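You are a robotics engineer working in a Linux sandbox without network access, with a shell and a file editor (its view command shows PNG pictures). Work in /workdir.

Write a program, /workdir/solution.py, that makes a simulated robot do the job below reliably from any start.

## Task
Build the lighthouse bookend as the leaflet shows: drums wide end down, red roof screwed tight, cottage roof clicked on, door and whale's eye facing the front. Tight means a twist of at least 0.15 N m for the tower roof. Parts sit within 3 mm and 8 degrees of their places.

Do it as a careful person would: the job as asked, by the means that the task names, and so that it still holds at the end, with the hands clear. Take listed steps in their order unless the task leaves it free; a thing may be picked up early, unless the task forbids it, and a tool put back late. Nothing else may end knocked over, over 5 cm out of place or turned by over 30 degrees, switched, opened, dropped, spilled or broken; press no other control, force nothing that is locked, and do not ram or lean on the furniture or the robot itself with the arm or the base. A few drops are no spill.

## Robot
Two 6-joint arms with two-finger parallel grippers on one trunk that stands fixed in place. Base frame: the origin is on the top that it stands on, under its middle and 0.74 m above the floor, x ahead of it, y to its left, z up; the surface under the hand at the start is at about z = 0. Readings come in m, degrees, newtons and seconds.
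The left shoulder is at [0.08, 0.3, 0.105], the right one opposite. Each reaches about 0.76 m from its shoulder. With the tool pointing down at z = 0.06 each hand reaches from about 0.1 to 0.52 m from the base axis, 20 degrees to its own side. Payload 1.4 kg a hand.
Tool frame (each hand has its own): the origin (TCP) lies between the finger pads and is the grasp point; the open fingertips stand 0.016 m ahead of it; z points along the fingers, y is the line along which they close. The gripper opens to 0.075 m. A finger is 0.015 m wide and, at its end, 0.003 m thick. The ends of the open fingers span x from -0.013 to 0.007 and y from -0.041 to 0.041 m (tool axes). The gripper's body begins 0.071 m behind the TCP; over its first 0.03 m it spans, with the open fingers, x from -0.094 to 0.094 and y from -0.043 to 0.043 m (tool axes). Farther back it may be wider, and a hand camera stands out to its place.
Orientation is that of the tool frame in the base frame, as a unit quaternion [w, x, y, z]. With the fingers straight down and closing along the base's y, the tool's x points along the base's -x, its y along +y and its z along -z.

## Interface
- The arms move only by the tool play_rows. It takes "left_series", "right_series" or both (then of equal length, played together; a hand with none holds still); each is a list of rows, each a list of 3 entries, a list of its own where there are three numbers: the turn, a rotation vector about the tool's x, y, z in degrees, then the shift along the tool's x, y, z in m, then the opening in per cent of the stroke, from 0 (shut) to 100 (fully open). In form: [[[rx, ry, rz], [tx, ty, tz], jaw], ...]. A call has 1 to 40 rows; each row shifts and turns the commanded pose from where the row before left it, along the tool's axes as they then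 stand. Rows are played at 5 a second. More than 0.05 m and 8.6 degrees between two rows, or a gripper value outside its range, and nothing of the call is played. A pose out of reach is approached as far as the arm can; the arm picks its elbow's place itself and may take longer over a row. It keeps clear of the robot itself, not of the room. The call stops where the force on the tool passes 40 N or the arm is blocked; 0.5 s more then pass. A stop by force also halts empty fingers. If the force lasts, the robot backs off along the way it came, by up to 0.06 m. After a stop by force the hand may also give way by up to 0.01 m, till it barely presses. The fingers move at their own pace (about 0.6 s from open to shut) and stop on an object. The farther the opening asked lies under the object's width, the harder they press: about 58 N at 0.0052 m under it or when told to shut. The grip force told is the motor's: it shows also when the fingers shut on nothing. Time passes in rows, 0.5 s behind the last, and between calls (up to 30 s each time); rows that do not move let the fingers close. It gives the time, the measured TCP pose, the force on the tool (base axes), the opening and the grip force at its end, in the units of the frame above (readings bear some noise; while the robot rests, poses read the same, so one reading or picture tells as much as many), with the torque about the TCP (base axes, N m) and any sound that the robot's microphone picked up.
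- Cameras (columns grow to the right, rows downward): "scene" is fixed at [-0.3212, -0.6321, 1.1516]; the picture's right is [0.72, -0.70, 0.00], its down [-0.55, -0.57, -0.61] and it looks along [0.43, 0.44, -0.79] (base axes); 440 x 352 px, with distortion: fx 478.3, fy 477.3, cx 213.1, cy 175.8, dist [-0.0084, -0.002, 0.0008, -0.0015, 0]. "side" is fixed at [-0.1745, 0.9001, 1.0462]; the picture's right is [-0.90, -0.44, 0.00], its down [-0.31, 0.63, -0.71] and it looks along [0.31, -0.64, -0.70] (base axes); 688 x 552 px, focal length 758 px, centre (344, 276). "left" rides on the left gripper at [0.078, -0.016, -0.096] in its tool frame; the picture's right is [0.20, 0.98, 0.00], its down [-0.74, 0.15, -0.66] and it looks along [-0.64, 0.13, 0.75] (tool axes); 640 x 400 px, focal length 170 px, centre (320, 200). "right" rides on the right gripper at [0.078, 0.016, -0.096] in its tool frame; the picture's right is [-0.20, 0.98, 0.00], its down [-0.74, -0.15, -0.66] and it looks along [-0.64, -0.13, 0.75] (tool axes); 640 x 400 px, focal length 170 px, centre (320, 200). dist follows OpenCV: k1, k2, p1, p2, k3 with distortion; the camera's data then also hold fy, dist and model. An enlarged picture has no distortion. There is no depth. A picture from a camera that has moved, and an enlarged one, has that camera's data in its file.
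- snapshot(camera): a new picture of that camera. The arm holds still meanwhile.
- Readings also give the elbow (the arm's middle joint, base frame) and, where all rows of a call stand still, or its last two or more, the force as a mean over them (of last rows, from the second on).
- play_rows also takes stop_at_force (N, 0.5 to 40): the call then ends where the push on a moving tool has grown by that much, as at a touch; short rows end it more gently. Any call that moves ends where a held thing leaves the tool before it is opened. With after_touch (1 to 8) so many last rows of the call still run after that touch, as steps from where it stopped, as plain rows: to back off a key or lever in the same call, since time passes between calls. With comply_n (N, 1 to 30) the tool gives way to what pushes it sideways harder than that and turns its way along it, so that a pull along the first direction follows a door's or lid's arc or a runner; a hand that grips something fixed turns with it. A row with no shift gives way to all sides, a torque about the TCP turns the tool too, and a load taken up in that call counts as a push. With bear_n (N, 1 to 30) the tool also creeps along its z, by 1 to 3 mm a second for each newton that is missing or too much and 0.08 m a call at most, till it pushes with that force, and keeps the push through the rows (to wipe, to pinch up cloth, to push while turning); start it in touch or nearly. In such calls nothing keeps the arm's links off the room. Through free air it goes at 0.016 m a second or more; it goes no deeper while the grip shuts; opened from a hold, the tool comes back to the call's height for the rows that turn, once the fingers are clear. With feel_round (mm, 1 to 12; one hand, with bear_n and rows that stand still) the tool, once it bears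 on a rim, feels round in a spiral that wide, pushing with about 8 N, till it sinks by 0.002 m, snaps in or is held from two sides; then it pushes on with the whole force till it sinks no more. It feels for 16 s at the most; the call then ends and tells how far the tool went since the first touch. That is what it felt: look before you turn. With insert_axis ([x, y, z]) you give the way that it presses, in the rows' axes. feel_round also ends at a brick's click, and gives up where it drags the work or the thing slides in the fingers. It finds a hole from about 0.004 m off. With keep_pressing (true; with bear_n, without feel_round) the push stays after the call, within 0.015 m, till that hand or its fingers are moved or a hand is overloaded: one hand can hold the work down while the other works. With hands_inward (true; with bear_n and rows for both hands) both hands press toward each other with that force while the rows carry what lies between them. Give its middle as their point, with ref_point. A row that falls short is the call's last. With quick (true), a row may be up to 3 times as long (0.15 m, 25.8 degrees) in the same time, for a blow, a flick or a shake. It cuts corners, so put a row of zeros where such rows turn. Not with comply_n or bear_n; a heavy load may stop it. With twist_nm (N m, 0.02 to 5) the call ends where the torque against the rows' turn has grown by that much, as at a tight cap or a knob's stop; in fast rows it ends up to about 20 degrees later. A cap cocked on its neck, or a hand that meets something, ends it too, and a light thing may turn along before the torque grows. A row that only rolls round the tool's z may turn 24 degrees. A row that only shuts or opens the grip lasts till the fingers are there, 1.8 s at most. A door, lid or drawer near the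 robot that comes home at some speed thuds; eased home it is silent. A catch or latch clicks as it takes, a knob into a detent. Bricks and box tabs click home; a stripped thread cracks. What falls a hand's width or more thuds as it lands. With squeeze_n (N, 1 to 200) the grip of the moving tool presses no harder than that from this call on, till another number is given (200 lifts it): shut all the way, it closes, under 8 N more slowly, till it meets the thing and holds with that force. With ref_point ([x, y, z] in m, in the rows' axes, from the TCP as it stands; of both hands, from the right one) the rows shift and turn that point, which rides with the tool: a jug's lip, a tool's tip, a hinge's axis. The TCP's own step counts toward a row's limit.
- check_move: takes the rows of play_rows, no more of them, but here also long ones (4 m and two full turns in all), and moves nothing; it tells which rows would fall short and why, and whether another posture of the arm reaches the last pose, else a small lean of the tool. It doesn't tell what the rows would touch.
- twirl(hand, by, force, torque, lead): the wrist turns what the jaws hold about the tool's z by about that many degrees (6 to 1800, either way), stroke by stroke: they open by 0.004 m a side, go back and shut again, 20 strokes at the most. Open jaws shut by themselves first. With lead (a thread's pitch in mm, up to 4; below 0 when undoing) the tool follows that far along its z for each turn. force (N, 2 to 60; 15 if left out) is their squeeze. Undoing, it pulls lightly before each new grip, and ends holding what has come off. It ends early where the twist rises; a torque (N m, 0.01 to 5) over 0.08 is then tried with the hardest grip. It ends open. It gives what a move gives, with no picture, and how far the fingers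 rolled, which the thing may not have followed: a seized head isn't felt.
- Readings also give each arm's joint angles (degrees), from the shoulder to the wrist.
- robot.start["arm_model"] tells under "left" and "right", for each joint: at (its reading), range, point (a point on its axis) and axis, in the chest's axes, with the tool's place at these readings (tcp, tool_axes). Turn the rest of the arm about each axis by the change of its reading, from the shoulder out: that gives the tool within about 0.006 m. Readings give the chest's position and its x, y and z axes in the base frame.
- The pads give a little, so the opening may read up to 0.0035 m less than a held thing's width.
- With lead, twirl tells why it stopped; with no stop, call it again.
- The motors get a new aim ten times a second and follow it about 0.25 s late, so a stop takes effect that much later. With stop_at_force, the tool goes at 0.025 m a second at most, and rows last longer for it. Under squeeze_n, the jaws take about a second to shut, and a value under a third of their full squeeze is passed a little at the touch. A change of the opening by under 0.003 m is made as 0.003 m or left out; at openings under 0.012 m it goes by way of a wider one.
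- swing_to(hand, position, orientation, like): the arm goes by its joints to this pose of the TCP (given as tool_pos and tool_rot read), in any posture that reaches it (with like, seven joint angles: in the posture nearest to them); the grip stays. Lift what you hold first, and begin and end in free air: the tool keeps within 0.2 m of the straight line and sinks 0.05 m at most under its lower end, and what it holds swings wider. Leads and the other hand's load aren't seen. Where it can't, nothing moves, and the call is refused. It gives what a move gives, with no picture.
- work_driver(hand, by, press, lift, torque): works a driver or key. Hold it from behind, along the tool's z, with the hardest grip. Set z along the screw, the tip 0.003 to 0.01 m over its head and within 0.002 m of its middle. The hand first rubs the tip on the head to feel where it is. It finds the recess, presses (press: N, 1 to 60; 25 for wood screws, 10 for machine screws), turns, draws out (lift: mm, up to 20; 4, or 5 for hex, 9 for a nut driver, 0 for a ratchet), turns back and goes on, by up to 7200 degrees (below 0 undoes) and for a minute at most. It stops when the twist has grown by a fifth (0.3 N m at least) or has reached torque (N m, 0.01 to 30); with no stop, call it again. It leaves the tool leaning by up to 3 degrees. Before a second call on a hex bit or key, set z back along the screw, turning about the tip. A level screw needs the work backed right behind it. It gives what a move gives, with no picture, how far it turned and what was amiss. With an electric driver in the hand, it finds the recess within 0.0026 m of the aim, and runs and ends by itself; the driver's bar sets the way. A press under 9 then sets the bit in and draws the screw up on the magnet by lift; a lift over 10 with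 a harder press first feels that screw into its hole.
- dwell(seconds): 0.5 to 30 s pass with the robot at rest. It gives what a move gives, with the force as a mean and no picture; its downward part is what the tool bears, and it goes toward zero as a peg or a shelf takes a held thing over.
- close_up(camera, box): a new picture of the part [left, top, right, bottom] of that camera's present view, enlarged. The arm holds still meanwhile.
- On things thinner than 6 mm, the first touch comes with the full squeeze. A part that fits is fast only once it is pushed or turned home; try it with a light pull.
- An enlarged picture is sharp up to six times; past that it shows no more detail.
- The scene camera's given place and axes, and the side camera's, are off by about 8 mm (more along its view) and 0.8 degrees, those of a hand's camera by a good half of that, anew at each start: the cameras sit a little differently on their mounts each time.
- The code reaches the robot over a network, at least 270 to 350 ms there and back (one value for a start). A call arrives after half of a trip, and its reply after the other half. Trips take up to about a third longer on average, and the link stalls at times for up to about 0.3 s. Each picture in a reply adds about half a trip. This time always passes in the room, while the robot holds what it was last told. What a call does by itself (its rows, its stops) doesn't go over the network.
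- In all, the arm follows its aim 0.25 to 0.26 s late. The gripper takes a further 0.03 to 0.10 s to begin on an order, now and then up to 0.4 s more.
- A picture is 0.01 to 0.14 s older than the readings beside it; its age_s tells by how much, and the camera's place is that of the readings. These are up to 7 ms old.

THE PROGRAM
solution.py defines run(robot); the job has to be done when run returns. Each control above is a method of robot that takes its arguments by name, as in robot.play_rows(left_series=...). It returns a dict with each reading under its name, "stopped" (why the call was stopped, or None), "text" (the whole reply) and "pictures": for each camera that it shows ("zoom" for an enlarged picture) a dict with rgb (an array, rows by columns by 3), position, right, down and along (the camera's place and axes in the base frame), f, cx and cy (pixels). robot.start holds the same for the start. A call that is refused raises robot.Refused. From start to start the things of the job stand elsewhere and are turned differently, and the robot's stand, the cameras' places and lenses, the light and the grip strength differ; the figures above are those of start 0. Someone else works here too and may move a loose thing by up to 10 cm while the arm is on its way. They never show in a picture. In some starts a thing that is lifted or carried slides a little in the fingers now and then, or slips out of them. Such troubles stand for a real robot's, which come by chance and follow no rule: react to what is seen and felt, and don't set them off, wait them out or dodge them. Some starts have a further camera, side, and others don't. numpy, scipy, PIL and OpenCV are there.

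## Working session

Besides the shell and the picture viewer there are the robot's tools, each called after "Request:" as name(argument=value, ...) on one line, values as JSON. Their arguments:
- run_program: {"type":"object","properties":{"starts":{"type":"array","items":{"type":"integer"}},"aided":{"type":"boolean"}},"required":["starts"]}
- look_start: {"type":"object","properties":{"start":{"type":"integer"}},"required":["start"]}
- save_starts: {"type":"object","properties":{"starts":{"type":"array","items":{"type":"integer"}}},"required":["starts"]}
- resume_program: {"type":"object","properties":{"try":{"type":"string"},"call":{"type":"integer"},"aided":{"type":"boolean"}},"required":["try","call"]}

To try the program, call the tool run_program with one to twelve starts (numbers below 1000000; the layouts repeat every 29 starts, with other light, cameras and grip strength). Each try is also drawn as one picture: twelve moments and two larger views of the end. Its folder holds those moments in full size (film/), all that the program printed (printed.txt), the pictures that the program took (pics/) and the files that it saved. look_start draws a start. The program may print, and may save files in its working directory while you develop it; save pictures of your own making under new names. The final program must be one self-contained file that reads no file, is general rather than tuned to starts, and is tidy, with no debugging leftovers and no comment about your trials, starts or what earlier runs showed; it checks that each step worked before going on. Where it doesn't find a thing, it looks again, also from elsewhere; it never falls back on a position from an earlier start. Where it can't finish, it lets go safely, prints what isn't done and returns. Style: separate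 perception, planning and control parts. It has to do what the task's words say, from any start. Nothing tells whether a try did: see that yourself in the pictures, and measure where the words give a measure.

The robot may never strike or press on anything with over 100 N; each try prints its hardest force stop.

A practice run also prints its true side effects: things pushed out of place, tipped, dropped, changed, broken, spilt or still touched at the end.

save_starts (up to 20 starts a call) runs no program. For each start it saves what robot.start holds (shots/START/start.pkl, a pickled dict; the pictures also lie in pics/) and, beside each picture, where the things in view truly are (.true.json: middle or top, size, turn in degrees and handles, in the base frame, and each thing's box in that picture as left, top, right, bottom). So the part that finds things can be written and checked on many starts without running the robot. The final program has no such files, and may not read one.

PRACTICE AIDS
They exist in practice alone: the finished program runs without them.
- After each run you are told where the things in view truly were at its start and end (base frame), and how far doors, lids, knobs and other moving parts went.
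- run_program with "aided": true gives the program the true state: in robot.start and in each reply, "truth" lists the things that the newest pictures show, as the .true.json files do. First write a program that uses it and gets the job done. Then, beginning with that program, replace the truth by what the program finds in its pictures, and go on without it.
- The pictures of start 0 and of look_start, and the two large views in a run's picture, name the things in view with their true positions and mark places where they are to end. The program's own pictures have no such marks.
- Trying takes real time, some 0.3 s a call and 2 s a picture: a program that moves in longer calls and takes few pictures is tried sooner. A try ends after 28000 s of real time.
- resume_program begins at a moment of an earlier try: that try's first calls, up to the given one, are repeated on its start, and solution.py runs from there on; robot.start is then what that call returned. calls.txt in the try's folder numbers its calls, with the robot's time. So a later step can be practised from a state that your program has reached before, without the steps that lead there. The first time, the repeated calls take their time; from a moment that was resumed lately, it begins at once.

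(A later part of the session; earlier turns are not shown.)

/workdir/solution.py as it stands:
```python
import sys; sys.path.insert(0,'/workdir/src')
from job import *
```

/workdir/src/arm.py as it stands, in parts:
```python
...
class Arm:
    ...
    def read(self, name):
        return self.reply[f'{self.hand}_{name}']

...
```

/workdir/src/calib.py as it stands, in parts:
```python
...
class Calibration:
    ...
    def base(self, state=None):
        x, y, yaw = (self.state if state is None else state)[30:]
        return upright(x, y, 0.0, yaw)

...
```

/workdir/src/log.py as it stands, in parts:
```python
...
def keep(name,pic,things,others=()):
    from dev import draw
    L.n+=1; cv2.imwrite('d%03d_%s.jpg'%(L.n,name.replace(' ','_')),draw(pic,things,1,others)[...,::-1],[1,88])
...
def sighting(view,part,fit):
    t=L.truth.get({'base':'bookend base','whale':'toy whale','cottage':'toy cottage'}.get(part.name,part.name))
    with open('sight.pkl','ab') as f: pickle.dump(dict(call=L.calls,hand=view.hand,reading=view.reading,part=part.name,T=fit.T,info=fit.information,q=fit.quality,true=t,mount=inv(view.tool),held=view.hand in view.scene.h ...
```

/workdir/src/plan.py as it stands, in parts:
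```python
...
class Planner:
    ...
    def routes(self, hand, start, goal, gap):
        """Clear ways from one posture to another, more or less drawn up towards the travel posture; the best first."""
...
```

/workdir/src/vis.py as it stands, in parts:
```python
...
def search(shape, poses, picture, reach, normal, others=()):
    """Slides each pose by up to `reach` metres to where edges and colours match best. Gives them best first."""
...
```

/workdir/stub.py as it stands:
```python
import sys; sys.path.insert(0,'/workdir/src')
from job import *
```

```bash
cd /workdir && cat src/plan.py
```

```text
from scene import *
from collections import namedtuple
from heapq import heappop, heappush
from itertools import product
from operator import itemgetter
from scipy.spatial import cKDTree

STEPS = 24
STEP = 2 * np.pi / STEPS
LEANS = np.radians(np.arange(-35, 41, 5))
PAD = np.array([0, 0, 0.010])
TRAVEL = np.radians([0, -25, 10, 84, 0, 0])
PARKED = {'left': TRAVEL + [1.05, 0, 0, 0, 0, 0], 'right': TRAVEL - [1.05, 0, 0, 0, 0, 0]}
RESTING = {hand: chain(other, PARKED[other])[0][:2] for hand, other in (HANDS, HANDS[::-1])}
OPEN, LIFT, HOVER = 0.075, 0.05, 0.025

Grasp = namedtuple('Grasp', 'hand lean step')
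Leg = namedtuple('Leg', 'cost grasp goal')


def grip_pose(part, lean, step):
    """The tool's pose in the part's frame, with the pads on the part's axis."""
    R = tool_rot(step * STEP, lean)
    drop = -((finger_shape(0).points - PAD) @ R[2]).min()
    return pose(R, (part.tips + drop) * UP - R @ PAD)


def opening(part, step):
    return min(OPEN, part.width(step * STEP) + 0.019)


def threading_height(part):
    """How far above its seat a part is clear of what it is to go on or in."""
    if part in (*RINGS, TOWER_ROOF):
        return ROD_TOP - part.seat[2, 3]
    return {WHALE: 0.012, COTTAGE: 0.011, COTTAGE_ROOF: 0.0065}[part]


def release_height(part, T):
    """How far above its seat a part is let go, which the tool at T would seat: the rod must stay short of the palm."""
    return max(0.0, ROD_TOP - T[2, 3] - 0.054 / max(-T[2, 2], 0.5)) if part in RINGS else 0.0


class Body:
    """Convex solids, for distances to points."""

    def __init__(self, solids):
        self.planes = np.vstack([solid.planes for solid in solids]).astype(np.float32)
        self.firsts = np.cumsum([0] + [len(solid.planes) for solid in solids[:-1]])
        self.points = np.vstack([solid.points for solid in solids])
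        self.low, self.high = self.points.min(0) - 0.04, self.points.max(0) + 0.04

    def distance(self, T, points):
        """The least distance of the points from the body at pose T, up to 0.04 m."""
        local = (points - T[:3, 3]) @ T[:3, :3]
        local = local[((local > self.low) & (local < self.high)).all(1)].astype(np.float32)
        if not len(local):
            return 0.04
        heights = self.planes[:, :3] @ local.T + self.planes[:, 3:]
        return min(0.04, min(part.max(0).min() for part in np.split(heights, self.firsts[1:])))


@lru_cache(maxsize=None)
def finger_body(gap_mm):
    return Body(finger_shape(gap_mm).solids)


@lru_cache(maxsize=None)
def hand_body(hand):
    """What lies behind the fingers: the palm, the motor, and the camera on its stalk."""
    y = -0.018 if hand == 'left' else 0.018
    stalk = [(x, b + dy, z + dz) for x, b, z in ((-0.017, 0, -0.124), (0.085, y, -0.105))
             for dy in (-0.005, 0.005) for dz in (-0.005, 0.005)]
    return Body([box((-0.096, 0.007), (-0.043, 0.043), (-0.095, -0.064), 'black'), Solid(stalk, 'black'),
                 lathe([(0.032, -0.23), (0.032, -0.09)], 'black', (-0.044, 0), 8),
                 box((0.072, 0.098), (y - 0.014, y + 0.014), (-0.119, -0.091), 'black')])


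@lru_cache(maxsize=None)
def part_body(part):
    return Body([Solid(part.shape.points, 'plain', edges=False) if part.turns
                 else lathe([(part.radius, 0), (part.radius, part.height)], 'plain', sides=12)])


@lru_cache(maxsize=None)
def skin(part):
    """Points all over a part's surface, about 5 mm apart. The rod, which is easily caught, counts as thicker."""
    points, sleeve = [], lathe([(0.009, 0.08), (0.009, ROD_TOP + 0.005)], 'plain', ROD, 12)
    for solid in part.shape.solids + [sleeve] * (part is BASE):
        low, high = solid.points.min(0), solid.points.max(0)
        if (high - low).min() > 0.001:
            grid = np.meshgrid(*[np.linspace(a, b, int((b - a) / 0.006) + 2) for a, b in zip(low, high)])
            grid = np.stack(grid, -1).reshape(-1, 3)
            heights = grid @ solid.planes[:, :3].T + solid.planes[:, 3]
            height, face = heights.max(1), heights.argmax(1)
            points.append((grid - height[:, None] * solid.planes[face, :3])[np.abs(height) < 0.003])
    return np.vstack(points)


def segment_distance(points, a, b):
    run = np.subtract(b, a)
    offset = points - a
    return np.linalg.norm(offset - np.clip(offset @ run / (run @ run), 0, 1)[:, None] * run, axis=1).min()


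class Space:
    """What a hand has to keep clear of: the known things but the given ones, the ground and the robot itself."""

    def __init__(self, scene, but=()):
        self.errors = {hand: scene.calibration.errors(hand) for hand in HANDS}
        heights = scene.ground.heights()
        cells = at_height(GROUND, heights)
        self.rims = cells[(heights > 0) & (heights < 0.015)]
        self.things = np.vstack([cells[::2, ::2][heights[::2, ::2] >= 0.015],
                                 *[apply(T, skin(part)) for part, T in scene.poses.items() if part not in but]])

    def around(self, place, radius=0.26):
        near = copy(self)
        near.things, near.rims = (points[np.linalg.norm(points[:, :2] - place[:2], axis=1) < radius]
                                  for points in (self.things, self.rims))
        return near

    def strain(self, hand, q):
        """A cost for joints near their limits and for a hand near the robot itself; inf where the arm can't go."""
        if margin(q) < 0.04:
            return np.inf
        offsets, shift, _ = self.errors[hand]
        read = ik(hand, moved(fk(hand, q - offsets), -shift))
        slack, bend = min(margin(q), margin(read)), min(q[2], read[2])
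        if slack < 0.04 or bend < -1.15:
            return np.inf
        (shoulder, elbow, _, _), T = chain(hand, q)
        points = apply(T, np.vstack([hand_body(hand).points, finger_body(66).points]))
        own = min(*[segment_distance(points, root * [1, 1, 0], root + 0.02 * UP) - 0.068 for root in ROOT.values()],
                  segment_distance(points, shoulder, elbow) - 0.055, segment_distance(points, [0, 0, 0], UP) - 0.078,
                  segment_distance(points, *RESTING[hand]) - 0.07)
        if own < -0.012:
            return np.inf
        return crowding(slack, 0.2) + 2.5 * crowding(own, 0.035) + max(0, -0.75 - bend) * 2

    def clearance(self, hand, T, gap, held=None):
        """The room round the fingers with what they hold, and the room round the rest of the hand."""
        ahead = finger_body(round(gap / MM)).distance(T, self.things)
        if held:
            ahead = min(ahead, part_body(held[0]).distance(T @ held[1], self.things))
        return ahead, min(hand_body(hand).distance(T, self.things), apply(T, hand_body(hand).points)[:, 2].min() - TRAY_FLOOR)

    def cost(self, hand, T, gap, rise):
        """A cost for working with the hand at this pose and up to `rise` above it."""
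        cost = 0.0
        for height in (rise, 0.0):
            cost = max(cost, self.strain(hand, ik(hand, raised(T, height))))
            if cost == np.inf:
                return cost
        ahead, behind = np.min([self.clearance(hand, raised(T, height), gap) for height in (0.0, rise / 2, rise)], 0)
        if min(ahead, behind) < 0.001:
            return np.inf
        rims = max(0.0, min(body.distance(T, self.rims) for body in (finger_body(round(gap / MM)), hand_body(hand))))
        return cost + 3 * crowding(ahead, 0.018) + 4 * crowding(behind, 0.026) + 3.5 * crowding(rims, 0.01)


def crowding(room, enough):
    return max(0.0, 1 - room / enough) ** 2


def posture_cost(hand, T):
    """Prefers a slight lean, with the hand in line with its arm."""
    turn = np.arctan2(*(T[:2, 3] - ROOT[hand][:2])[::-1]) - yaw_of(T) + np.pi
    return 0.6 * (-T[2, 0] - 0.2) ** 2 + 0.08 * (1 - np.cos(turn))


class Planner:
    """Chooses how each part is taken, carried and set down."""

    def __init__(self, scene):
        self.scene = scene
        self.failed = []

    def space_at(self, part, P, on_base):
        """The things round a part at pose P. On the rod, the rod and the tower belong to the work."""
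        if not on_base or part.turns:
            return Space(self.scene, but=[part]).around(P[:3, 3])
        space = Space(self.scene, but=[part, BASE, *RINGS]).around(P[:3, 3])
        space.things = np.vstack([space.things, apply(self.scene.poses[BASE], skin(BASE)[skin(BASE)[:, 0] < -0.09])])
        return space

    def cost(self, space, hand, part, T, gap, on_base):
        """The cost of taking or setting down a part with the tool at T."""
        low = release_height(part, T) if on_base else 0.0
        top = threading_height(part) + HOVER if on_base else LIFT
        return (space.cost(hand, raised(T, low), gap - 0.008 * on_base, top - low) + posture_cost(hand, T)
                + sum(repetition(F, T) for who, F in self.failed if who == hand))

    def costs(self, part, P, on_base, any_way=False):
        """For a part at pose P, the cost of each hand, lean and heading."""
        table, space = np.full((len(HANDS), len(LEANS), STEPS), np.inf), self.space_at(part, P, on_base)
        for h, l, step in np.ndindex(table.shape):
            if HANDS[h] in self.scene.calibrated and (any_way or part.width(step * STEP)):
                gap = opening(part, 0 if any_way else step)
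                table[h, l, step] = self.cost(space, HANDS[h], part, P @ grip_pose(part, LEANS[l], step), gap, on_base)
        return table

    def best_turn(self, hand, P, gap, on_base, any_way=False):
        """The cheapest way round to set the held part down at P: its cost and the part's pose."""
        part, grasp = self.scene.held[hand]
        space = self.space_at(part, P, on_base)
        goals = [P @ pose(rot_z(step * STEP)) for step in (range(STEPS) if any_way else part.symmetry(STEPS))]
        return min(((self.cost(space, hand, part, goal @ inv(grasp), gap, on_base), goal) for goal in goals), key=itemgetter(0))

    def spots(self, part):
        """Free places, well apart and within reach, where a part may be set down on its way."""
        room, level = self.scene.ground.room()
        taken = np.vstack([apply(T, skin(other))[::7, :2] for other, T in self.scene.poses.items() if other is not part])
        room = np.minimum(room, cKDTree(taken).query(GROUND)[0])
        reach = np.array([np.linalg.norm(GROUND - ROOT[hand][:2], axis=2) for hand in HANDS])
        found = []
        for badness in (np.abs(reach - 0.33).max(0), np.abs(reach[0] - 0.33), np.abs(reach[1] - 0.33)):
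            score = np.where((room > part.radius + 0.022) & (GROUND[..., 0] > 0.13), np.minimum(room, 0.07) - 0.25 * badness, -1)
            for _ in range(3):
                for spot in found:
                    score[np.linalg.norm(GROUND - spot[:2], axis=2) < 0.07] = -1
                cell = np.unravel_index(score.argmax(), score.shape)
                if score[cell] > -1:
                    found.append(np.array([*GROUND[cell], level[cell]]))
        return found

    def seat(self, part):
        return self.scene.poses[BASE] @ part.seat

    def next_leg(self, part):
        """The best way to take the part now, and where to: its seat, or a spot from which the seat can be reached."""
        P, seat = self.scene.poses[part], self.seat(part)
        take, put = self.costs(part, P, False), self.costs(part, seat, True)
        best = best_leg(take, put, seat, part.symmetry(STEPS))
        if best.cost > 2.0:
            ways = np.array([0.0 if part.width(step * STEP) else np.inf for step in range(STEPS)])
            for spot in self.spots(part):
                stop = self.costs(part, pose(None, spot), False, any_way=True)
                for turn in range(STEPS if part.turns else 1):
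                    there = np.roll(stop, -turn, 2) + ways
                    first = best_leg(take, there, upright(*spot, turn * STEP), part.symmetry(STEPS))
                    cost = first.cost + best_leg(there, put, seat, part.symmetry(STEPS)).cost + 1.2
                    if cost < best.cost:
                        best = first._replace(cost=cost)
        return best if best.cost < np.inf else None

    def resting_place(self, hand, gap):
        """Where to set down a held part that cannot be put on its seat with this grip, or None."""
        part, _ = self.scene.held[hand]
        options = [self.best_turn(hand, pose(None, spot), gap, False, any_way=True) for spot in self.spots(part)]
        cost, goal = min(options, key=itemgetter(0), default=(np.inf, None))
        return goal if cost < np.inf else None

    def overlook(self, hand, q):
        """A posture on the way to q in which the hand is still higher than all on the table."""
        for share in np.linspace(0, 1, 11):
            if apply(fk(hand, drawn(q, share)), [PAD, *hand_body(hand).points])[:, 2].min() > ROD_TOP + 0.045:
                break
        return drawn(q, share)

    def vantages(self, place):
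        """Hands and postures that show a place from near by and from several sides, the easiest first."""
        space, found = Space(self.scene), []
        for hand, step in product(self.scene.calibrated, range(0, STEPS, 3)):
            poses = [pose(tool_rot(step * STEP, lean), place + rot_z(step * STEP) @ [0.02, 0, height])
                     for lean in (0.0, 0.25, 0.5) for height in (0.1, 0.19)]
            found.append(min(((space.cost(hand, T, OPEN, 0.01) + posture_cost(hand, T) + T[2, 3], hand, ik(hand, T))
                              for T in poses), key=itemgetter(0)))
        return [(hand, q) for cost, hand, q in sorted(found, key=itemgetter(0)) if cost < 1.0]

    def stroke(self, P):
        """The best hand and lean for screwing the roof at P, with the widest sweep of headings that it can make."""
        table = self.costs(TOWER_ROOF, P, True)
        options = []
        for h, l, first in np.ndindex(table.shape):
            for count in range(4, 11):
                worst = table[h, l, np.arange(first, first + count + 1) % STEPS].max()
                options.append((worst + 6 / count, Grasp(HANDS[h], LEANS[l], first + count), count * STEP))
        return min(options, key=itemgetter(0))

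    def routes(self, hand, start, goal, gap):
        """Clear ways from one posture to another, more or less drawn up towards the travel posture; the best first."""
        space, held = Space(self.scene), self.scene.held.get(hand)

        def room(q):
            (_, _, forearm, wrist), T = chain(hand, q)
            arm = min(0.04, segment_distance(space.things, forearm, wrist) - 0.04)
            return min(*space.clearance(hand, T, gap, held), arm)

        def lifted(q, height):
            higher = ik(hand, raised(fk(hand, q), height))
            return higher if margin(higher) > 0.1 else lifted(q, height - 0.01) if height > 0.015 else q

        def exits(q):
            low, high = lifted(q, 0.04), lifted(q, 0.11)
            return [[q], *[[q, low, drawn(low, share)] for share in (0.0, 0.5, 1.0)], [q, low, high, drawn(high, 0.7)]]

        def risk(route):
            cost, along, total = 0.0, 0.0, route_length(route)
            for a, b in zip(route, route[1:]):
                length = route_length([a, b])
                for share in np.linspace(0, 1, int(length / 0.015) + 2)[1:]:
                    here, q = along + share * length, a + share * (b - a)
                    needed, there = min(0.03, ends[0] + 0.15 * here, ends[1] + 0.15 * (total - here)) - 0.002, room(q)
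                    if there < min(0.0, needed - 0.008):
                        return np.inf
                    cost += 220 * max(0.0, needed - there) + 2 * (space.strain(hand, q) == np.inf)
                along += length
            return cost

        ends, routes = (room(start), room(goal)), [out + back[::-1] for out in exits(start) for back in exits(goal)]
        queue = sorted((route_length(route), k, False) for k, route in enumerate(routes))
        while queue and queue[0][0] < np.inf:
            cost, k, weighed = heappop(queue)
            if weighed:
                yield routes[k][1:]
            else:
                heappush(queue, (cost + risk(routes[k]), k, True))


def survey_postures(hand, turns):
    """Travel postures for these azimuths and rolls of the left arm (degrees), mirrored for the right one."""
    return [TRAVEL + np.radians([azimuth, 0, 0, 0, 0, roll]) * (1 if hand == 'left' else -1) for azimuth, roll in turns]


def drawn(q, share):
    """A posture drawn up by this share towards the travel posture."""
    return q + share * (TRAVEL - q) * [0, 1, 1, 1, 1, 0]


def repetition(A, B):
    """A cost for trying the tool's pose B after A has failed: for being the same pose, and for the same finger places."""
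    tips = np.linalg.norm(apply(inv(A) @ B, PAD) - PAD) + 0.03 * np.linalg.norm(np.cross(A[:3, 1], B[:3, 1]))
    return 1.5 * np.exp(-(pose_gap(A, B) / 0.018) ** 2) + 1.5 * np.exp(-(tips / 0.012) ** 2)


def route_length(route):
    return float(np.linalg.norm(np.diff(route, axis=0) * [0.35, 0.35, 0.3, 0.2, 0.2, 0.1], axis=1).sum())


def best_leg(take, put, goal, shifts):
    """The cheapest pair of taking and putting with one hand and lean; `shifts` are the part's equivalent turns."""
    total = np.array([take + np.roll(put, -shift, 2) for shift in shifts])
    s, h, l, step = np.unravel_index(total.argmin(), total.shape)
    return Leg(total.min(), Grasp(HANDS[h], LEANS[l], int(step)), goal @ pose(rot_z(shifts[s] * STEP)))
```

```bash
cd /workdir && cat src/arm.py src/log.py src/dev.py src/resume.py ed.py lg sm
```

```text
from plan import *
from log import *  # DEV


def between(A, B, share):
    return pose(A[:3, :3] @ rot(share * rotvec(A[:3, :3].T @ B[:3, :3])), A[:3, 3] + share * (B[:3, 3] - A[:3, 3]))


class Setback(Exception):
    """A step did not work out and has to be planned anew."""


class Arm:
    """One arm. Its methods take true poses and joint angles; the calibration turns them into the robot's readings."""

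    def __init__(self, robot, hand, scene):
        self.robot, self.hand, self.scene = robot, hand, scene
        self.reply = robot.start
        self.command = self.reading
        self.trust = 8
        self.jaw = 100.0
        self.clicks = 0

    def read(self, name):
        return self.reply[f'{self.hand}_{name}']

    @property
    def reading(self):
        return reading_of(self.reply, self.hand)

    @property
    def gap(self):
        return self.read('gripper_width')

    def joints_at(self, reading):
        return self.scene.calibration.posture(self.hand, reading)

    @property
    def joints(self):
        return self.joints_at(self.reading)

    @property
    def tool(self):
        return fk(self.hand, self.joints)

    @property
    def aim(self):
        """The true pose that the arm is told to hold."""
        return fk(self.hand, self.joints_at(self.command))

    def view(self):
        view = View(self.robot, self.hand, self.gap, self.scene)
        check_mount(view, self)  # DEV
        return view

    def rows(self, path):
        poses = [self.command] + self.scene.calibration.readings(self.hand, path)
        steps = [twist(inv(A) @ B) for A, B in zip(poses, poses[1:])]
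        return [[np.degrees(step[:3]).tolist(), step[3:].tolist(), self.jaw] for step in steps], poses[-1]

    def send(self, rows, **options):
        self.reply = self.robot.play_rows(**{f'{self.hand}_series': rows}, **options)
        self.clicks += any(sound in str(self.reply.get('heard')) for sound in ('snap', 'click'))

    def play(self, path, **options):
        """Plays one row for each posture of the path. Tells whether all were played."""
        for first in range(0, len(path), 40):
            rows, self.command = self.rows(path[first:first + 40])
            self.send(rows, **options)
            cut = self.reply['stopped'] or any('out of reach' in key for key in self.reply)
            if cut and 'stop_at_force' not in options: log('   stop', self.reply['stopped'], [(k, self.reply[k]) for k in self.reply if 'out of reach' in k])  # DEV
            if cut or 'bear_n' in options:
                self.command, self.trust = self.reading, 0
            if cut:
                return False
        return True

    def recall(self):
        """The robot's own aim is lost after a stop; in free air the readings tell where it lies."""
        self.trust = min(self.trust + 1, 8)
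        self.command = between(self.command, self.reading, 1 / self.trust)

    def paced(self, route):
        """One posture for each row on the way through these postures, starting and ending gently."""
        route = np.array([self.joints_at(self.command), *route])
        fine = np.vstack([np.linspace(a, b, 30, endpoint=False) for a, b in zip(route, route[1:])] + [route[-1]])
        poses = [fk(self.hand, q) for q in fine]
        steps = np.array([twist(inv(A) @ B) for A, B in zip(poses, poses[1:])]).reshape(-1, 2, 3)
        run = np.append(0, np.cumsum((np.linalg.norm(steps, axis=2) / [0.13, 0.04]).max(1) + 1e-9))
        pace = np.concatenate([[0.3, 0.65], np.ones(int(max(run[-1] - 1.2, 0))), [0.65, 0.35, 0.15, 0.05]])
        at = np.cumsum(pace) / pace.sum() * run[-1]
        return list(np.array([np.interp(at, run, joint) for joint in fine.T]).T)

    def can_travel(self, route):
        """Asks the robot whether it would go through these postures."""
        path = self.paced(route)
        rows, _ = self.rows(path[::-(len(path) // 40 + 1)][::-1])
        try:
            text = self.robot.check_move(**{f'{self.hand}_series': rows})['text']
        except self.robot.Refused:
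            return False
        if 'fall short' in text: log('   check', text[:150])  # DEV
        return 'fall short' not in text

    def travel(self, route):
        if not self.play(self.paced(route)):
            raise Setback('the arm did not get through')
        self.recall()

    def trace(self, poses, **options):
        path = [ik(self.hand, T) for T in poses]
        if any(margin(q) < -0.1 for q in path):
            raise Setback('a pose is out of reach')
        return self.play(path, **options)

    def line(self, goal, step=0.012, rest=0, **options):
        """Goes straight to a pose, by `step` metres a row, and stands still for `rest` rows."""
        start = self.aim
        change = twist(inv(start) @ goal)
        count = int(max(np.linalg.norm(change[:3]) / min(0.12, 8 * step), np.linalg.norm(change[3:]) / step)) + 1
        return self.trace([between(start, goal, k / count) for k in range(1, count + 1)] + [goal] * rest, **options)

    def settle(self, goal, tolerance):
        """Goes to a pose nearby, and makes up for what the soft joints leave short. Gives what is still missing."""
        self.line(goal, 0.006, rest=1)
        for _ in range(3):
            short = goal[:3, 3] - self.tool[:3, 3]
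            if not tolerance < np.linalg.norm(short) < 0.008:
                break
            self.line(pose(self.aim[:3, :3], self.aim[:3, 3] + 0.6 * short), rest=1)
        return float(np.linalg.norm(goal[:3, 3] - self.tool[:3, 3]))

    def swirl(self, goal, radii, rows):
        """Sinks to a pose close by in small circles of these radii, which keep the joints from sticking."""
        if pose_gap(self.aim, goal) > 0.015:
            self.line(raised(goal, 0.008), 0.005)
        start, counts = moved(self.aim, at_height((goal - self.aim)[:2, 3], 0.0)), np.arange(rows + 1)
        sizes = np.interp(counts, np.linspace(0, rows, len(radii) + 1), [*radii, 0.0])
        self.trace([moved(between(start, goal, min(1.0, (k + 1) / (0.55 * rows))), size * rot_z(0.4 * np.pi * k)[:, 0])
                    for k, size in zip(counts, sizes)])

    def touch_down(self, depth):
        """Goes down in short steps till the hand no longer follows, and takes the push off. Tells whether it met something."""
        for _ in range(round(depth / 0.0035)):
            before = self.tool[2, 3]
            self.line(raised(self.aim, -0.0035), 0.002)
            if before - self.tool[2, 3] < 0.001:
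                self.line(raised(self.aim, 0.004))
                return True
        return False

    def swivel(self, axis, angle, step, **options):
        """Turns the hand about the upright line through a point, by `step` radians a row."""
        start, count = self.aim, int(abs(angle) / step) + 1
        turns = [pose(None, axis) @ pose(rot_z(angle * k / count)) @ pose(None, -axis) for k in range(1, count + 1)]
        return self.trace([turn @ start for turn in turns], **options)

    def rise(self, height):
        """Goes straight up by this much, or as far as the arm reaches."""
        while height > 0.005 and margin(ik(self.hand, raised(self.aim, height))) < 0.03:
            height -= 0.005
        if height > 0.005:
            self.line(raised(self.aim, height), 0.008)
            self.recall()

    def grip(self, gap, **options):
        self.jaw = float(np.clip(100 * gap / OPEN, 0, 100))
        self.send([[[0, 0, 0], [0, 0, 0], self.jaw]], **options)

    def press(self, force):
        """Bears straight down with this force, and then takes the push off."""
        down = (-self.tool[2, :3]).tolist()
        self.play([self.joints_at(self.command)] * int(4 + force / 3), bear_n=force, insert_axis=down)
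        log('   pressed', force, np.array(self.read('ft_force')))  # DEV
        self.relax()

    def relax(self):
        """Takes the push off a hand that bears on something: a stop by force draws the arm's aim back to the hand."""
        for _ in range(3):
            if not self.line(raised(self.aim, -0.006), 0.001, stop_at_force=0.5):
                break
        self.command, self.trust = self.reading, 0
        for _ in range(12):
            if self.read('ft_force')[2] < 8 or self.reading[2, 3] > self.command[2, 3] + 0.002:
                break
            held_at = self.command
            log('   still pushing', np.array(self.read('ft_force')))  # DEV
            self.line(raised(self.aim, 0.005), 0.003)
            self.command = held_at
        self.command = self.reading
import numpy as np, cv2, time, pickle
from kin import inv
np.set_printoptions(precision=2,suppress=True,linewidth=220)
class L: last=0; robot=None; n=0; t=0.0; truth={}; calls=0; text=''; pics=0
def log(*a):
    with open('log.txt','a') as f: print('%4d %6.1f'%(L.calls,L.t),*[('%.2f'%x if isinstance(x,float) else x) for x in a],file=f)
def mm(T):
    from kin import twist
    d=twist(T); return '[%s deg | %s mm]'%(' '.join('%.1f'%v for v in np.degrees(d[:3])),' '.join('%.1f'%v for v in d[3:]*1e3))
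def keep(name,pic,things,others=()):
    from dev import draw
    L.n+=1; cv2.imwrite('d%03d_%s.jpg'%(L.n,name.replace(' ','_')),draw(pic,things,1,others)[...,::-1],[1,88])
class Spy:
    def __init__(s,robot): s.r=robot; s.start=robot.start; s.Refused=robot.Refused; L.truth={x['name']:x for x in robot.start.get('truth',[])}
    def __getattr__(s,n):
        def f(**k):
            r=getattr(s.r,n)(**k); L.calls+=1; L.pics+=n in('snapshot','close_up'); L.t=r.get('t',L.t); L.text=r.get('text','')
            for x in r.get('truth',[]) or []: L.truth[x['name']]=x
            if r.get('heard'): log('  HEARD',r['heard'])
            return r
        return f

def record(view,gap):
    sc=view.scene
    with open('views.pkl','ab') as f: pickle.dump(dict(pic=L.pics-1,call=L.calls,hand=view.hand,gap=gap,reading=view.reading,mounts=sc.calibration.mounts,cal=(sc.calibration.state,sc.calibration.covariance),tints=sc.tints,poses={p.name:T for p,T in sc.poses.items()},held={h:(p.name,T) for h,(p,T) in sc.held.items()},seated=[p.name for p in sc.seated],calibrated=sc.calibrated,truth=L.truth,**({'votes':sc.ground.votes.astype('f4')} if not sc.held and L.calls-L.last>25 and not setattr(L,'last',L.calls) else {})),f)
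def tru(name):
    t=L.truth.get({'base':'bookend base','whale':'toy whale','cottage':'toy cottage'}.get(name,name))
    return '' if not t else 'true %s %s'%(t['centre'],t.get('yaw'))

def extra(r):
    return {k:v for k,v in r.items() if not k.startswith(('left_','right_','chest')) and k not in('t','text','pictures','truth') and v is not None and 'joints allow' not in k and 'stop' not in k}

def check_mount(view,arm):
    from kin import inv
    if getattr(L,'mounts',0): log('  mount',view.hand,mm(inv(arm.reading)@view.reading))

def sighting(view,part,fit):
    t=L.truth.get({'base':'bookend base','whale':'toy whale','cottage':'toy cottage'}.get(part.name,part.name))
    with open('sight.pkl','ab') as f: pickle.dump(dict(call=L.calls,hand=view.hand,reading=view.reading,part=part.name,T=fit.T,info=fit.information,q=fit.quality,true=t,mount=inv(view.tool),held=view.hand in view.scene.held,cam=view.camera),f)
from plan import *
import pickle,glob,json,time
np.set_printoptions(precision=2,suppress=True,linewidth=200)
DM=np.array([57.3,57.3,57.3,1e3,1e3,1e3])
def draw(pic,things,k=1,others=(),col=(255,0,255)):
    im=cv2.resize(pic.rgb.astype('u1'),None,fx=k,fy=k,interpolation=cv2.INTER_CUBIC)
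    for sh,T in things:
        X,uv,n,s=outline(sh,T,pic,others,count=500,spacing=3)
        for u in (uv+0.5)*k-0.5: cv2.circle(im,(int(round(u[0]*8)),int(round(u[1]*8))),6,col,-1,cv2.LINE_AA,3)
    return im
def sheet(ims,out,cols=3):
    h=max(i.shape[0] for i in ims); w=max(i.shape[1] for i in ims)
    W=np.zeros((h*((len(ims)+cols-1)//cols),w*cols,3),'u1')
    for i,im in enumerate(ims): W[i//cols*h:i//cols*h+im.shape[0],i%cols*w:i%cols*w+im.shape[1]]=im
    cv2.imwrite(out,W[...,::-1])
def unpack(p):
    p=dict(p); p['rgb']=cv2.imdecode(p['rgb'],1); return p
def truth_of(s):
    return {x['name']:x for x in json.load(open(glob.glob(f'/workdir/shots/{s%29}/pics/*scene.true.json')[0]))['things']}
SURVEYS=[29,32,34,37,40,44,47,48,50,52,56]
def survey(s):
    log=pickle.load(open(f'/workdir/runs/011_start{s}/survey.pkl','rb'))
    for L in log: L['wide']=unpack(L['wide']); L['tiles']=[unpack(t) for t in L['tiles']]
    return log
NAMES={'base':'bookend base','whale':'toy whale','cottage':'toy cottage'}
def true_pose(TR,part):
    t=TR[NAMES.get(part.name,part.name)]
    T=upright(*t['centre'][:2],t['foot_top_z'][0],np.radians(t['yaw']))
    return T@pose(None,[-.0024,0,0]) if part is WHALE else T
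def camera_mount(hand):
    side = 1 if hand == 'left' else -1
    axes = [[0.2028 * side, -0.7385, -0.643], [0.9792, 0.153 * side, 0.1331 * side], [0, -0.6566, 0.7542]]
    return pose(Rotation.from_matrix(axes).as_matrix(), [0.078, -0.016 * side, -0.0957])
MOUNTS={h:camera_mount(h) for h in HANDS}
def start_of(s): return pickle.load(open(f'/workdir/shots/{int(s)%29}/start.pkl','rb'))
START0=start_of(0)
class Replay:
    """offline stand-in for the robot's cameras"""
    n=0
    def __init__(s,L): s.L=L
    def snapshot(s,camera): return {'pictures':{camera:s.L['wide']}}
    def close_up(s,camera,box):
        Replay.n+=1; w=s.L['wide']; k=min(640/(box[2]-box[0]),max([3.0]+[t['f']/w['f'] for t in s.L['tiles']])); W,H=int((box[2]-box[0])*k),int((box[3]-box[1])*k); f=w['f']*k; cx=(w['cx']-box[0])*k; cy=(w['cy']-box[1])*k
        out=np.zeros((H,W,3),'u1')
        for t in [w]+s.L['tiles']:
            a=f/t['f']; M=np.array([[a,0,cx-.5-a*(t['cx']-.5)],[0,a,cy-.5-a*(t['cy']-.5)]])
            g=1 if t is w else np.mean(w['rgb'][max(0,int(w['cy']-t['cy']*w['f']/t['f'])):,max(0,int(w['cx']-t['cx']*w['f']/t['f'])):][:int(400*w['f']/t['f']),:int(640*w['f']/t['f'])])/t['rgb'].mean()
            cv2.warpAffine(np.clip(t['rgb']*g,0,255).astype('u1'),M,(W,H),out,cv2.INTER_LINEAR,cv2.BORDER_TRANSPARENT)
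        return {'pictures':{'zoom':dict(rgb=out,f=f,cx=cx,cy=cy)}}

def true_scene(s):
    TR=truth_of(s); sc=Scene(START0); sc.poses={p:true_pose(TR,p) for p in [BASE]+PARTS}; sc.calibrated=set(HANDS)
    v=sc.ground.votes; v[0]=1
    for n,t in TR.items():
        if 'tray' in n or 'leaflet' in n:
            T=upright(*t['centre'][:2],0,np.radians(t.get('yaw',0))); L=apply(inv(T),at_height(GROUND,0.0)); d=np.maximum(np.abs(L[...,0])-t['size'][0]/2,np.abs(L[...,1])-t['size'][1]/2)
            v[:,d<0]=np.array([0,0,1.])[:,None]
            if 'tray' in n: v[:,d<-.008]=np.array([0,1.,0])[:,None]
    return sc

import scene as _scene, log as _log, os
BY={p.name:p for p in [BASE]+PARTS}
def offline():
    _scene.record=lambda *a:None; _scene.log=lambda *a:None; _scene.keep=lambda *a:None; _scene.check_mount=lambda *a:None
def records(run):
    run=f'/workdir/runs/{run}'; out=[]
    files=[f for f in sorted(glob.glob(run+'/pics/*.png'),key=lambda f:int(os.path.basename(f).split('_')[0])) if not os.path.basename(f).startswith('000')]
    with open(run+'/views.pkl','rb') as f:
        while True:
            try: out.append(pickle.load(f))
            except EOFError: break
    for a,b in zip(out,out[1:]+[dict(pic=len(files))]): a['files']=files[a['pic']:b['pic']]
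    return out
def load_pic(f):
    d=json.load(open(f[:-3]+'json')); d['rgb']=cv2.imread(f)[...,::-1]; return d
def set_cal(sc,cal):
    st,C=cal; c=sc.calibration
    if len(st)==27:
        idx=np.r_[0:6,9:15,15:21,24:30,30:33]; c.state[idx]=st; c.covariance[:]=np.eye(33)*1e-8; c.covariance[np.ix_(idx,idx)]=C
        for h in HANDS: c.state[c.OWN[h]][6:9]-=c.errors(h)[1]
    else: c.state,c.covariance=st,C
def load_view(r):
    offline(); sc=Scene(START0); sc.calibration.mounts={**MOUNTS,**r.get('mounts',{})}; set_cal(sc,r['cal']); sc.tints=dict(r['tints']); sc.poses={BY[n]:T for n,T in r['poses'].items()}
    sc.held={h:(BY[n],T) for h,(n,T) in r['held'].items()}; sc.seated=[BY[n] for n in r['seated']]; sc.calibrated=set(r['calibrated'])
    P=[load_pic(f) for f in r['files']]
    return View(Replay(dict(reading=r.get('reading'),wide=P[0],tiles=sorted(P[1:],key=lambda p:p['f']))),r['hand'],r['gap'],sc),sc
def at_call(run,call):
    return load_view([r for r in records(run) if r['call']<=call][-1])
def scene_of(r,run):
    sc=Scene(start_of(run.split('start')[1])); sc.calibration.mounts.update(r.get('mounts',{})); set_cal(sc,r['cal']); sc.tints=dict(r['tints']); sc.poses={BY[n]:T for n,T in r['poses'].items()}
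    sc.held={h:(BY[n],T) for h,(n,T) in r['held'].items()}; sc.seated=[BY[n] for n in r['seated']]; sc.calibrated=set(r['calibrated']); return sc
def scene_at(run,call):
    R=records(run); sc=scene_of([r for r in R if r['call']>call][0],run)
    V=[x['votes'] for x in R if 'votes' in x and x['call']<=call+30]
    if V: sc.ground.votes=V[-1].astype(float)
    return sc
from job import *
import dev
def resume(robot,run,call):
    r=[r for r in dev.records(run) if r['call']>call][0]; robot.start={**robot.start,'pictures':dev.START0['pictures']}; job=Job(robot); sc=job.scene; BY=dev.BY
    sc.calibration.mounts=r.get('mounts') or Calibration(dev.start_of(run.split('start')[1])).mounts; dev.set_cal(sc,r['cal']); sc.tints=dict(r['tints']); sc.poses={BY[n]:T for n,T in r['poses'].items()}
    sc.held={h:(BY[n],T) for h,(n,T) in r['held'].items()}; sc.seated=[BY[n] for n in r['seated']]; sc.calibrated=set(r['calibrated']); sc.set_base(sc.poses[BASE])
    V=[x['votes'] for x in dev.records(run) if 'votes' in x and x['call']<=call+30]
    if V: sc.ground.votes=V[-1].astype(float)
    for h,a in job.arms.items():
        a.trust=0
        if h in sc.held: a.jaw=0.0
    return job
def sub(f,a,b,n=1):
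    f='/workdir/src/'+f if '/' not in f else f
    s=open(f).read(); assert a in s,(f,a[:60]); open(f,'w').write(s.replace(a,b) if n==0 else s.replace(a,b,n))
def cut(f,a,b,new=''):
    """replace from the start of a up to the start of b"""
    f='/workdir/src/'+f if '/' not in f else f
    s=open(f).read(); i=s.index(a); j=s.index(b,i+1) if b else len(s); open(f,'w').write(s[:i]+new+s[j:])
#!/bin/bash
# lg RUN [from to]
f=/workdir/runs/$1/log.txt
awk -v a=${2:-0} -v b=${3:-99999} '$1>=a && $1<=b' $f | sed -e 's/true [^t]*true/T/' -e 's/{"[a-z]* joints allow[^]]*]/{/' -e 's/  */ /g' | cut -c1-${W:-200}
#!/bin/bash
# sm RUN : short summary of every start of a run
for d in /workdir/runs/$1*; do f=$d/log.txt; echo "== $(basename $d) picks $(grep -c PICK $f) aims $(grep -c ' aim ' $f) strokes $(grep -c stroke $f) end $(tail -1 $f | cut -c1-11)"; grep -E "SETBACK|LOST|HUNT|base put anew \[|still pushing|   stop|HEARD [^s]" $f | grep -v "stop.*torque" | cut -c1-${W:-130} | head -${N:-8}; done
```

```bash
cd /workdir && cat > build.py <<'EOF'
"""python build.py  -> writes the self-contained solution.py (and a copy final.py)"""
import re,sys
HEAD='''"""Builds the lighthouse bookend with two arms and their hand cameras.

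Perception fits edge models of the kit to the pictures and calibrates the arms on the base. Planning chooses grips,
resting places and routes. Control moves the arms and takes the leaflet's steps, checking each before the next.
"""
'''
SECTIONS=[('GEOMETRY: poses, the arms, and models of the kit',['kin','solid','shapes']),('PERCEPTION',['vis','calib','scene']),('PLANNING',['plan']),('CONTROL',['arm','job'])]
MODS={m for _,ms in SECTIONS for m in ms}|{'log'}
imports=set(); body=''
for title,mods in SECTIONS:
    body+='\n\n# '+'='*118+'\n# '+title+'\n# '+'='*118+'\n'
    for k,m in enumerate(mods):
        lines=[]
        for l in open(f'/workdir/src/{m}.py').read().split('\n'):
            if l.rstrip().endswith('# DEV'): continue
            g=re.match(r'(from|import) (\S+)',l)
            if g:
                if g.group(2) not in MODS: imports.add(l)
                continue
            lines.append(l)
        t='\n'.join(lines).strip('\n')+'\n'
        body+=('\n\n' if k or t.startswith(('def','class')) else '\n')+t
froms={}; plain=[]
for l in imports:
    g=re.match(r'from (\S+) import (.*)',l)
    if g: froms.setdefault(g.group(1),set()).update(x.strip() for x in g.group(2).split(','))
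    else: plain.append(l)
line=lambda m:f"from {m} import {', '.join(sorted(froms[m]))}"
std=[line(m) for m in sorted(froms) if not m.startswith('scipy')]; third=sorted(plain)+[line(m) for m in sorted(froms) if m.startswith('scipy')]
text=HEAD+'\n'.join(std)+'\n\n'+'\n'.join(third)+'\n'+body[1:]
open('/workdir/final.py','w').write(text)
if 'no' not in sys.argv: open('/workdir/solution.py','w').write(text)
compile(text,'s','exec'); print(len(text.split('\n')),'lines; longest',max(map(len,text.split('\n'))))
for w in ('log(','keep(','tru(','DEV','sighting(','mm('):
    for l in text.split('\n'):
        if re.search(r'(?<![\w.])'+re.escape(w),l): print('LEFT',l)
EOF
python build.py && head -40 solution.py && python -m pyflakes solution.py 2>&1 | head; python -c "import solution"
```

```text
2147 lines; longest 137
"""Builds the lighthouse bookend with two arms and their hand cameras.

Perception fits edge models of the kit to the pictures and calibrates the arms on the base. Planning chooses grips,
resting places and routes. Control moves the arms and takes the leaflet's steps, checking each before the next.
"""
from collections import Counter, namedtuple
from copy import copy
from functools import lru_cache
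from heapq import heappop, heappush
from itertools import islice, product
from operator import itemgetter

import cv2
import numpy as np
from scipy.ndimage import binary_fill_holes, binary_opening, distance_transform_edt, gaussian_filter1d, label
from scipy.spatial import ConvexHull, cKDTree
from scipy.spatial.transform import Rotation

# ======================================================================================================================
# GEOMETRY: poses, the arms, and models of the kit
# ======================================================================================================================

UP = np.array([0.0, 0.0, 1.0])


def unit(v):
    v = np.asarray(v, float)
    return v / np.linalg.norm(v, axis=-1, keepdims=True)


def rot(vector):
    return Rotation.from_rotvec(vector).as_matrix()


def rotvec(R):
    return Rotation.from_matrix(R).as_rotvec()


def rot_x(angle):
    c, s = np.cos(angle), np.sin(angle)
python3.13: No module named pyflakes
```

```bash
cd /workdir && W=190 ./lg 037_start27 300 375; echo; W=190 ./lg 037_start4 275 320
```

```text
 301 410.7 near cottage roof 0.97 0.99 [-0.6 -0.1 0.0 deg | 0.1 -0.1 -0.0 mm]
 302 410.7 aim 0.91 [-0.4 0.7 -0.4 deg | -0.0 -0.3 0.1 mm] entry 6 T [0.187, 0.265, 0.061] -180.0
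 307 415.3 near cottage roof 0.93 1.00 [-0.4 1.1 -0.4 deg | -0.2 -0.2 0.1 mm]
 307 415.3 SEAT cottage roof 0.78 0.93 [-0.4 1.1 -0.4 deg | -0.2 -0.2 0.1 mm] true [0.187, 0.265, 0.061] -180.0
 307 415.3 PICK rock disc left 25 2 0.08
 315 429.5 look rock disc 0.90 True [0.7 -0.0 -0.0 deg | 2.0 1.3 4.5 mm] true [0.207, 0.524, 0.013] -105.0
 319 432.5 look rock disc 0.97 True [0.8 -0.1 -0.0 deg | 0.4 0.4 -0.2 mm] true [0.207, 0.524, 0.013] -105.0
 322 437.4 at part 0.77 [-0.0 -0.0 -0.0 deg | -0.4 0.6 -0.2 mm] [ 0. -0.4 0.8]
 323 439.4 gripped 53.50 29.50 [0.2 0.0 -0.2 deg | 0.2 0.0 0.7 mm]
 324 442.0 stop stopped in row 6 (left hand): the held thing left the tool; the commanded pose is now the measured one []
 324 442.0 SETBACK the rock disc has slipped from the fingers
 325 443.8 LOST rock disc 0.00 true [0.207, 0.521, 0.013] -106.0
 326 445.2 HUNT rock disc [0.2 0.52 0. ]
 330 447.9 survey left True None [-0.06 -0.67 -0.46 0.17 0.34 -3.16] [-1.37 2.18 -2.78]
 331 447.9 PICK rock disc left 25 23 0.14
 339 457.7 look rock disc 0.92 True [0.7 -0.0 -0.0 deg | 0.2 -0.3 -0.2 mm] true [0.207, 0.521, 0.013] -106.0
 343 460.7 look rock disc 0.89 True [0.8 0.2 -0.0 deg | 0.4 0.3 0.0 mm] true [0.207, 0.521, 0.013] -106.0
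 347 466.9 at part 0.70 [-0.5 0.4 -0.0 deg | 0.6 0.4 -0.0 mm] [-0.1 0.1 0.7]
 348 469.0 gripped 54.50 29.30 [-0.2 0.1 -0.2 deg | 0.4 -0.5 1.5 mm]
 349 472.0 stop stopped in row 7 (left hand): the held thing left the tool; the commanded pose is now the measured one []
 349 472.0 SETBACK the rock disc has slipped from the fingers
 350 473.4 LOST rock disc 0.00 true [0.205, 0.52, 0.013] -104.0
 351 474.9 HUNT rock disc [0.2 0.52 0. ]
 355 478.7 survey left True 0.96 [-0.06 -0.65 -0.47 0.19 0.37 -3.17] [-1.41 2.09 -2.85]
 356 478.7 PICK rock disc left 35 1 0.91
 364 488.5 look rock disc 0.85 True [0.7 0.0 0.0 deg | 0.3 0.3 0.2 mm] true [0.205, 0.52, 0.013] -104.0
 368 491.5 look rock disc 0.93 True [0.8 -0.1 -0.0 deg | 0.4 0.2 -0.2 mm] true [0.205, 0.52, 0.013] -104.0
 372 497.7 at part 0.71 [-0.6 -0.2 0.2 deg | 0.1 0.6 0.3 mm] [-0.2 0.5 0.8]
 373 499.7 gripped 53.90 28.90 [-0.3 0.0 0.1 deg | 0.4 -0.4 1.5 mm]

 281 417.0 look rock disc 0.84 True [-0.3 -0.2 0.0 deg | 0.9 -1.2 -2.0 mm] true [0.443, 0.002, 0.007] 5.0
 285 420.5 look rock disc 0.82 True [-0.5 0.1 0.0 deg | 0.1 -0.5 0.3 mm] true [0.443, 0.002, 0.007] 5.0
 287 424.8 at part 1.09 [0.2 -0.3 0.1 deg | 0.5 -0.3 -0.9 mm] [ 4.4 -1.8 1.6]
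 288 426.6 gripped 54.20 26.50 [0.1 0.0 0.1 deg | 0.9 -0.4 -0.7 mm]
 291 428.9 near rock disc 0.81 0.78 [-0.2 0.4 -0.0 deg | 0.4 0.2 0.6 mm]
 291 428.9 PUT 0.94
 296 443.1 near rock disc 0.44 0.18 [-0.2 0.0 -0.0 deg | 0.0 -0.0 -0.1 mm]
 296 443.1 SETBACK the rock disc is not seen in the fingers
 296 443.1 PUT 3.94
 300 447.4 near rock disc 0.43 0.18 [-0.1 -0.1 0.0 deg | 0.0 -0.0 -0.1 mm]
 300 447.4 SETBACK the rock disc is not seen in the fingers
 304 457.2 near rock disc 0.88 0.97 [0.0 -0.1 0.0 deg | 0.0 0.1 -0.1 mm]
 310 467.1 set down [0.3 -0.2 -0.2 deg | 1.3 1.0 4.0 mm]
 314 470.5 look rock disc 0.92 True [0.2 1.0 0.0 deg | -0.7 0.5 -0.7 mm] true [0.272, 0.481, 0.007] -70.0
 314 470.5 PICK rock disc left 25 3 0.07
 318 476.3 look rock disc 0.90 True [1.1 0.4 0.0 deg | 2.4 1.5 -1.6 mm] true [0.272, 0.481, 0.007] -70.0
```

Request:
run_program(starts=[35,38])

```text
start 35: the program ran to its end; ended at 1237 s after 813 calls; force stops 0; side effects: none; picture: runs/038_start35/film.png
truly, at the start (base frame, m): bookend base middle [0.361, -0.056, 0.083], turned -178.0 degrees; rock disc middle [0.278, 0.054, 0.007], turned 89.0 degrees; large red drum middle [0.348, 0.307, 0.018], turned -138.0 degrees; large white drum middle [0.357, 0.215, 0.018], turned -99.0 degrees; small red drum middle [0.339, 0.137, 0.016], turned -157.0 degrees; small white drum middle [0.252, 0.313, 0.016], turned -120.0 degrees; gallery disc middle [0.317, 0.451, 0.006], turned 17.0 degrees; lantern drum middle [0.445, 0.187, 0.016], turned -90.0 degrees; toy cottage middle [0.225, -0.298, 0.023], turned -91.0 degrees; toy whale middle [0.231, -0.363, 0.025], turned -127.0 degrees; tower roof middle [0.445, 0.273, 0.022], turned -90.0 degrees; cottage roof middle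 [0.333, -0.279, 0.017], turned 172.0 degrees; tower tray middle [0.355, 0.23, 0.006], turned -90.0 degrees; island tray middle [0.304, -0.36, 0.01], turned -91.0 degrees; lighthouse bookend leaflet middle [0.624, -0.05, 0.133], turned -90.0 degrees
truly, at the end (base frame, m): bookend base middle [0.361, -0.056, 0.083], turned -178.0 degrees; rock disc middle [0.384, -0.073, 0.031], turned 103.0 degrees; large red drum middle [0.384, -0.073, 0.05], turned 177.0 degrees; large white drum middle [0.384, -0.073, 0.074], turned -154.0 degrees; small red drum middle [0.384, -0.074, 0.096], turned 176.0 degrees; small white drum middle [0.384, -0.073, 0.116], turned 151.0 degrees; gallery disc middle [0.384, -0.074, 0.131], turned -9.0 degrees; lantern drum middle [0.384, -0.074, 0.147], turned 180.0 degrees; toy cottage middle [0.296, -0.085, 0.041], turned -178.0 degrees; toy whale middle [0.318, -0.02, 0.031], turned -178.0 degrees; tower roof middle [0.384, -0.074, 0.172], turned -147.0 degrees; cottage roof middle [0.296, -0.085, 0.061], turned 2.0 degrees; island tray middle [0.304, -0.36, 0.01], turned -91.0 degrees; tower tray middle [0.355, 0.23, 0.006], turned -90.0 degrees
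The bookend is built.

start 38: the program ran to its end; ended at 1079 s after 745 calls; force stops 0; side effects: none; picture: runs/038_start38/film.png
truly, at the start (base frame, m): bookend base middle [0.25, -0.012, 0.083], turned 168.0 degrees; rock disc middle [0.138, 0.15, 0.007], turned 105.0 degrees; large red drum middle [0.361, 0.35, 0.018], turned -157.0 degrees; large white drum middle [0.35, 0.262, 0.018], turned -87.0 degrees; small red drum middle [0.355, 0.177, 0.016], turned -87.0 degrees; small white drum middle [0.255, 0.341, 0.016], turned -87.0 degrees; gallery disc middle [0.456, 0.011, 0.006], turned 57.0 degrees; lantern drum middle [0.442, 0.224, 0.016], turned -87.0 degrees; toy cottage middle [0.259, -0.225, 0.023], turned -126.0 degrees; toy whale middle [0.292, -0.314, 0.025], turned -36.0 degrees; tower roof middle [0.448, 0.311, 0.022], turned -59.0 degrees; cottage roof middle [0.364, -0.216, 0.017], turned -161.0 degrees; tower tray middle [0.35, 0.262, 0.006], turned -87.0 degrees; island tray middle [0.332, -0.291, 0.01], turned -82.0 degrees; lighthouse bookend leaflet middle [0.624, -0.05, 0.133], turned -90.0 degrees
truly, at the end (base frame, m): bookend base middle [0.25, -0.012, 0.083], turned 168.0 degrees; rock disc middle [0.268, -0.035, 0.031], turned -163.0 degrees; large red drum middle [0.268, -0.035, 0.05], turned 99.0 degrees; large white drum middle [0.268, -0.035, 0.074], turned -96.0 degrees; small red drum middle [0.268, -0.035, 0.096], turned -129.0 degrees; small white drum middle [0.268, -0.034, 0.116], turned 158.0 degrees; gallery disc middle [0.268, -0.034, 0.131], turned 88.0 degrees; lantern drum middle [0.268, -0.034, 0.147], turned -145.0 degrees; toy cottage middle [0.18, -0.024, 0.041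], turned 168.0 degrees; toy whale middle [0.217, 0.034, 0.031], turned 168.0 degrees; tower roof middle [0.268, -0.034, 0.172], turned -106.0 degrees; cottage roof middle [0.18, -0.024, 0.061], turned 168.0 degrees; island tray middle [0.332, -0.291, 0.01], turned -82.0 degrees; tower tray middle [0.35, 0.262, 0.006], turned -87.0 degrees
The bookend is built.
```

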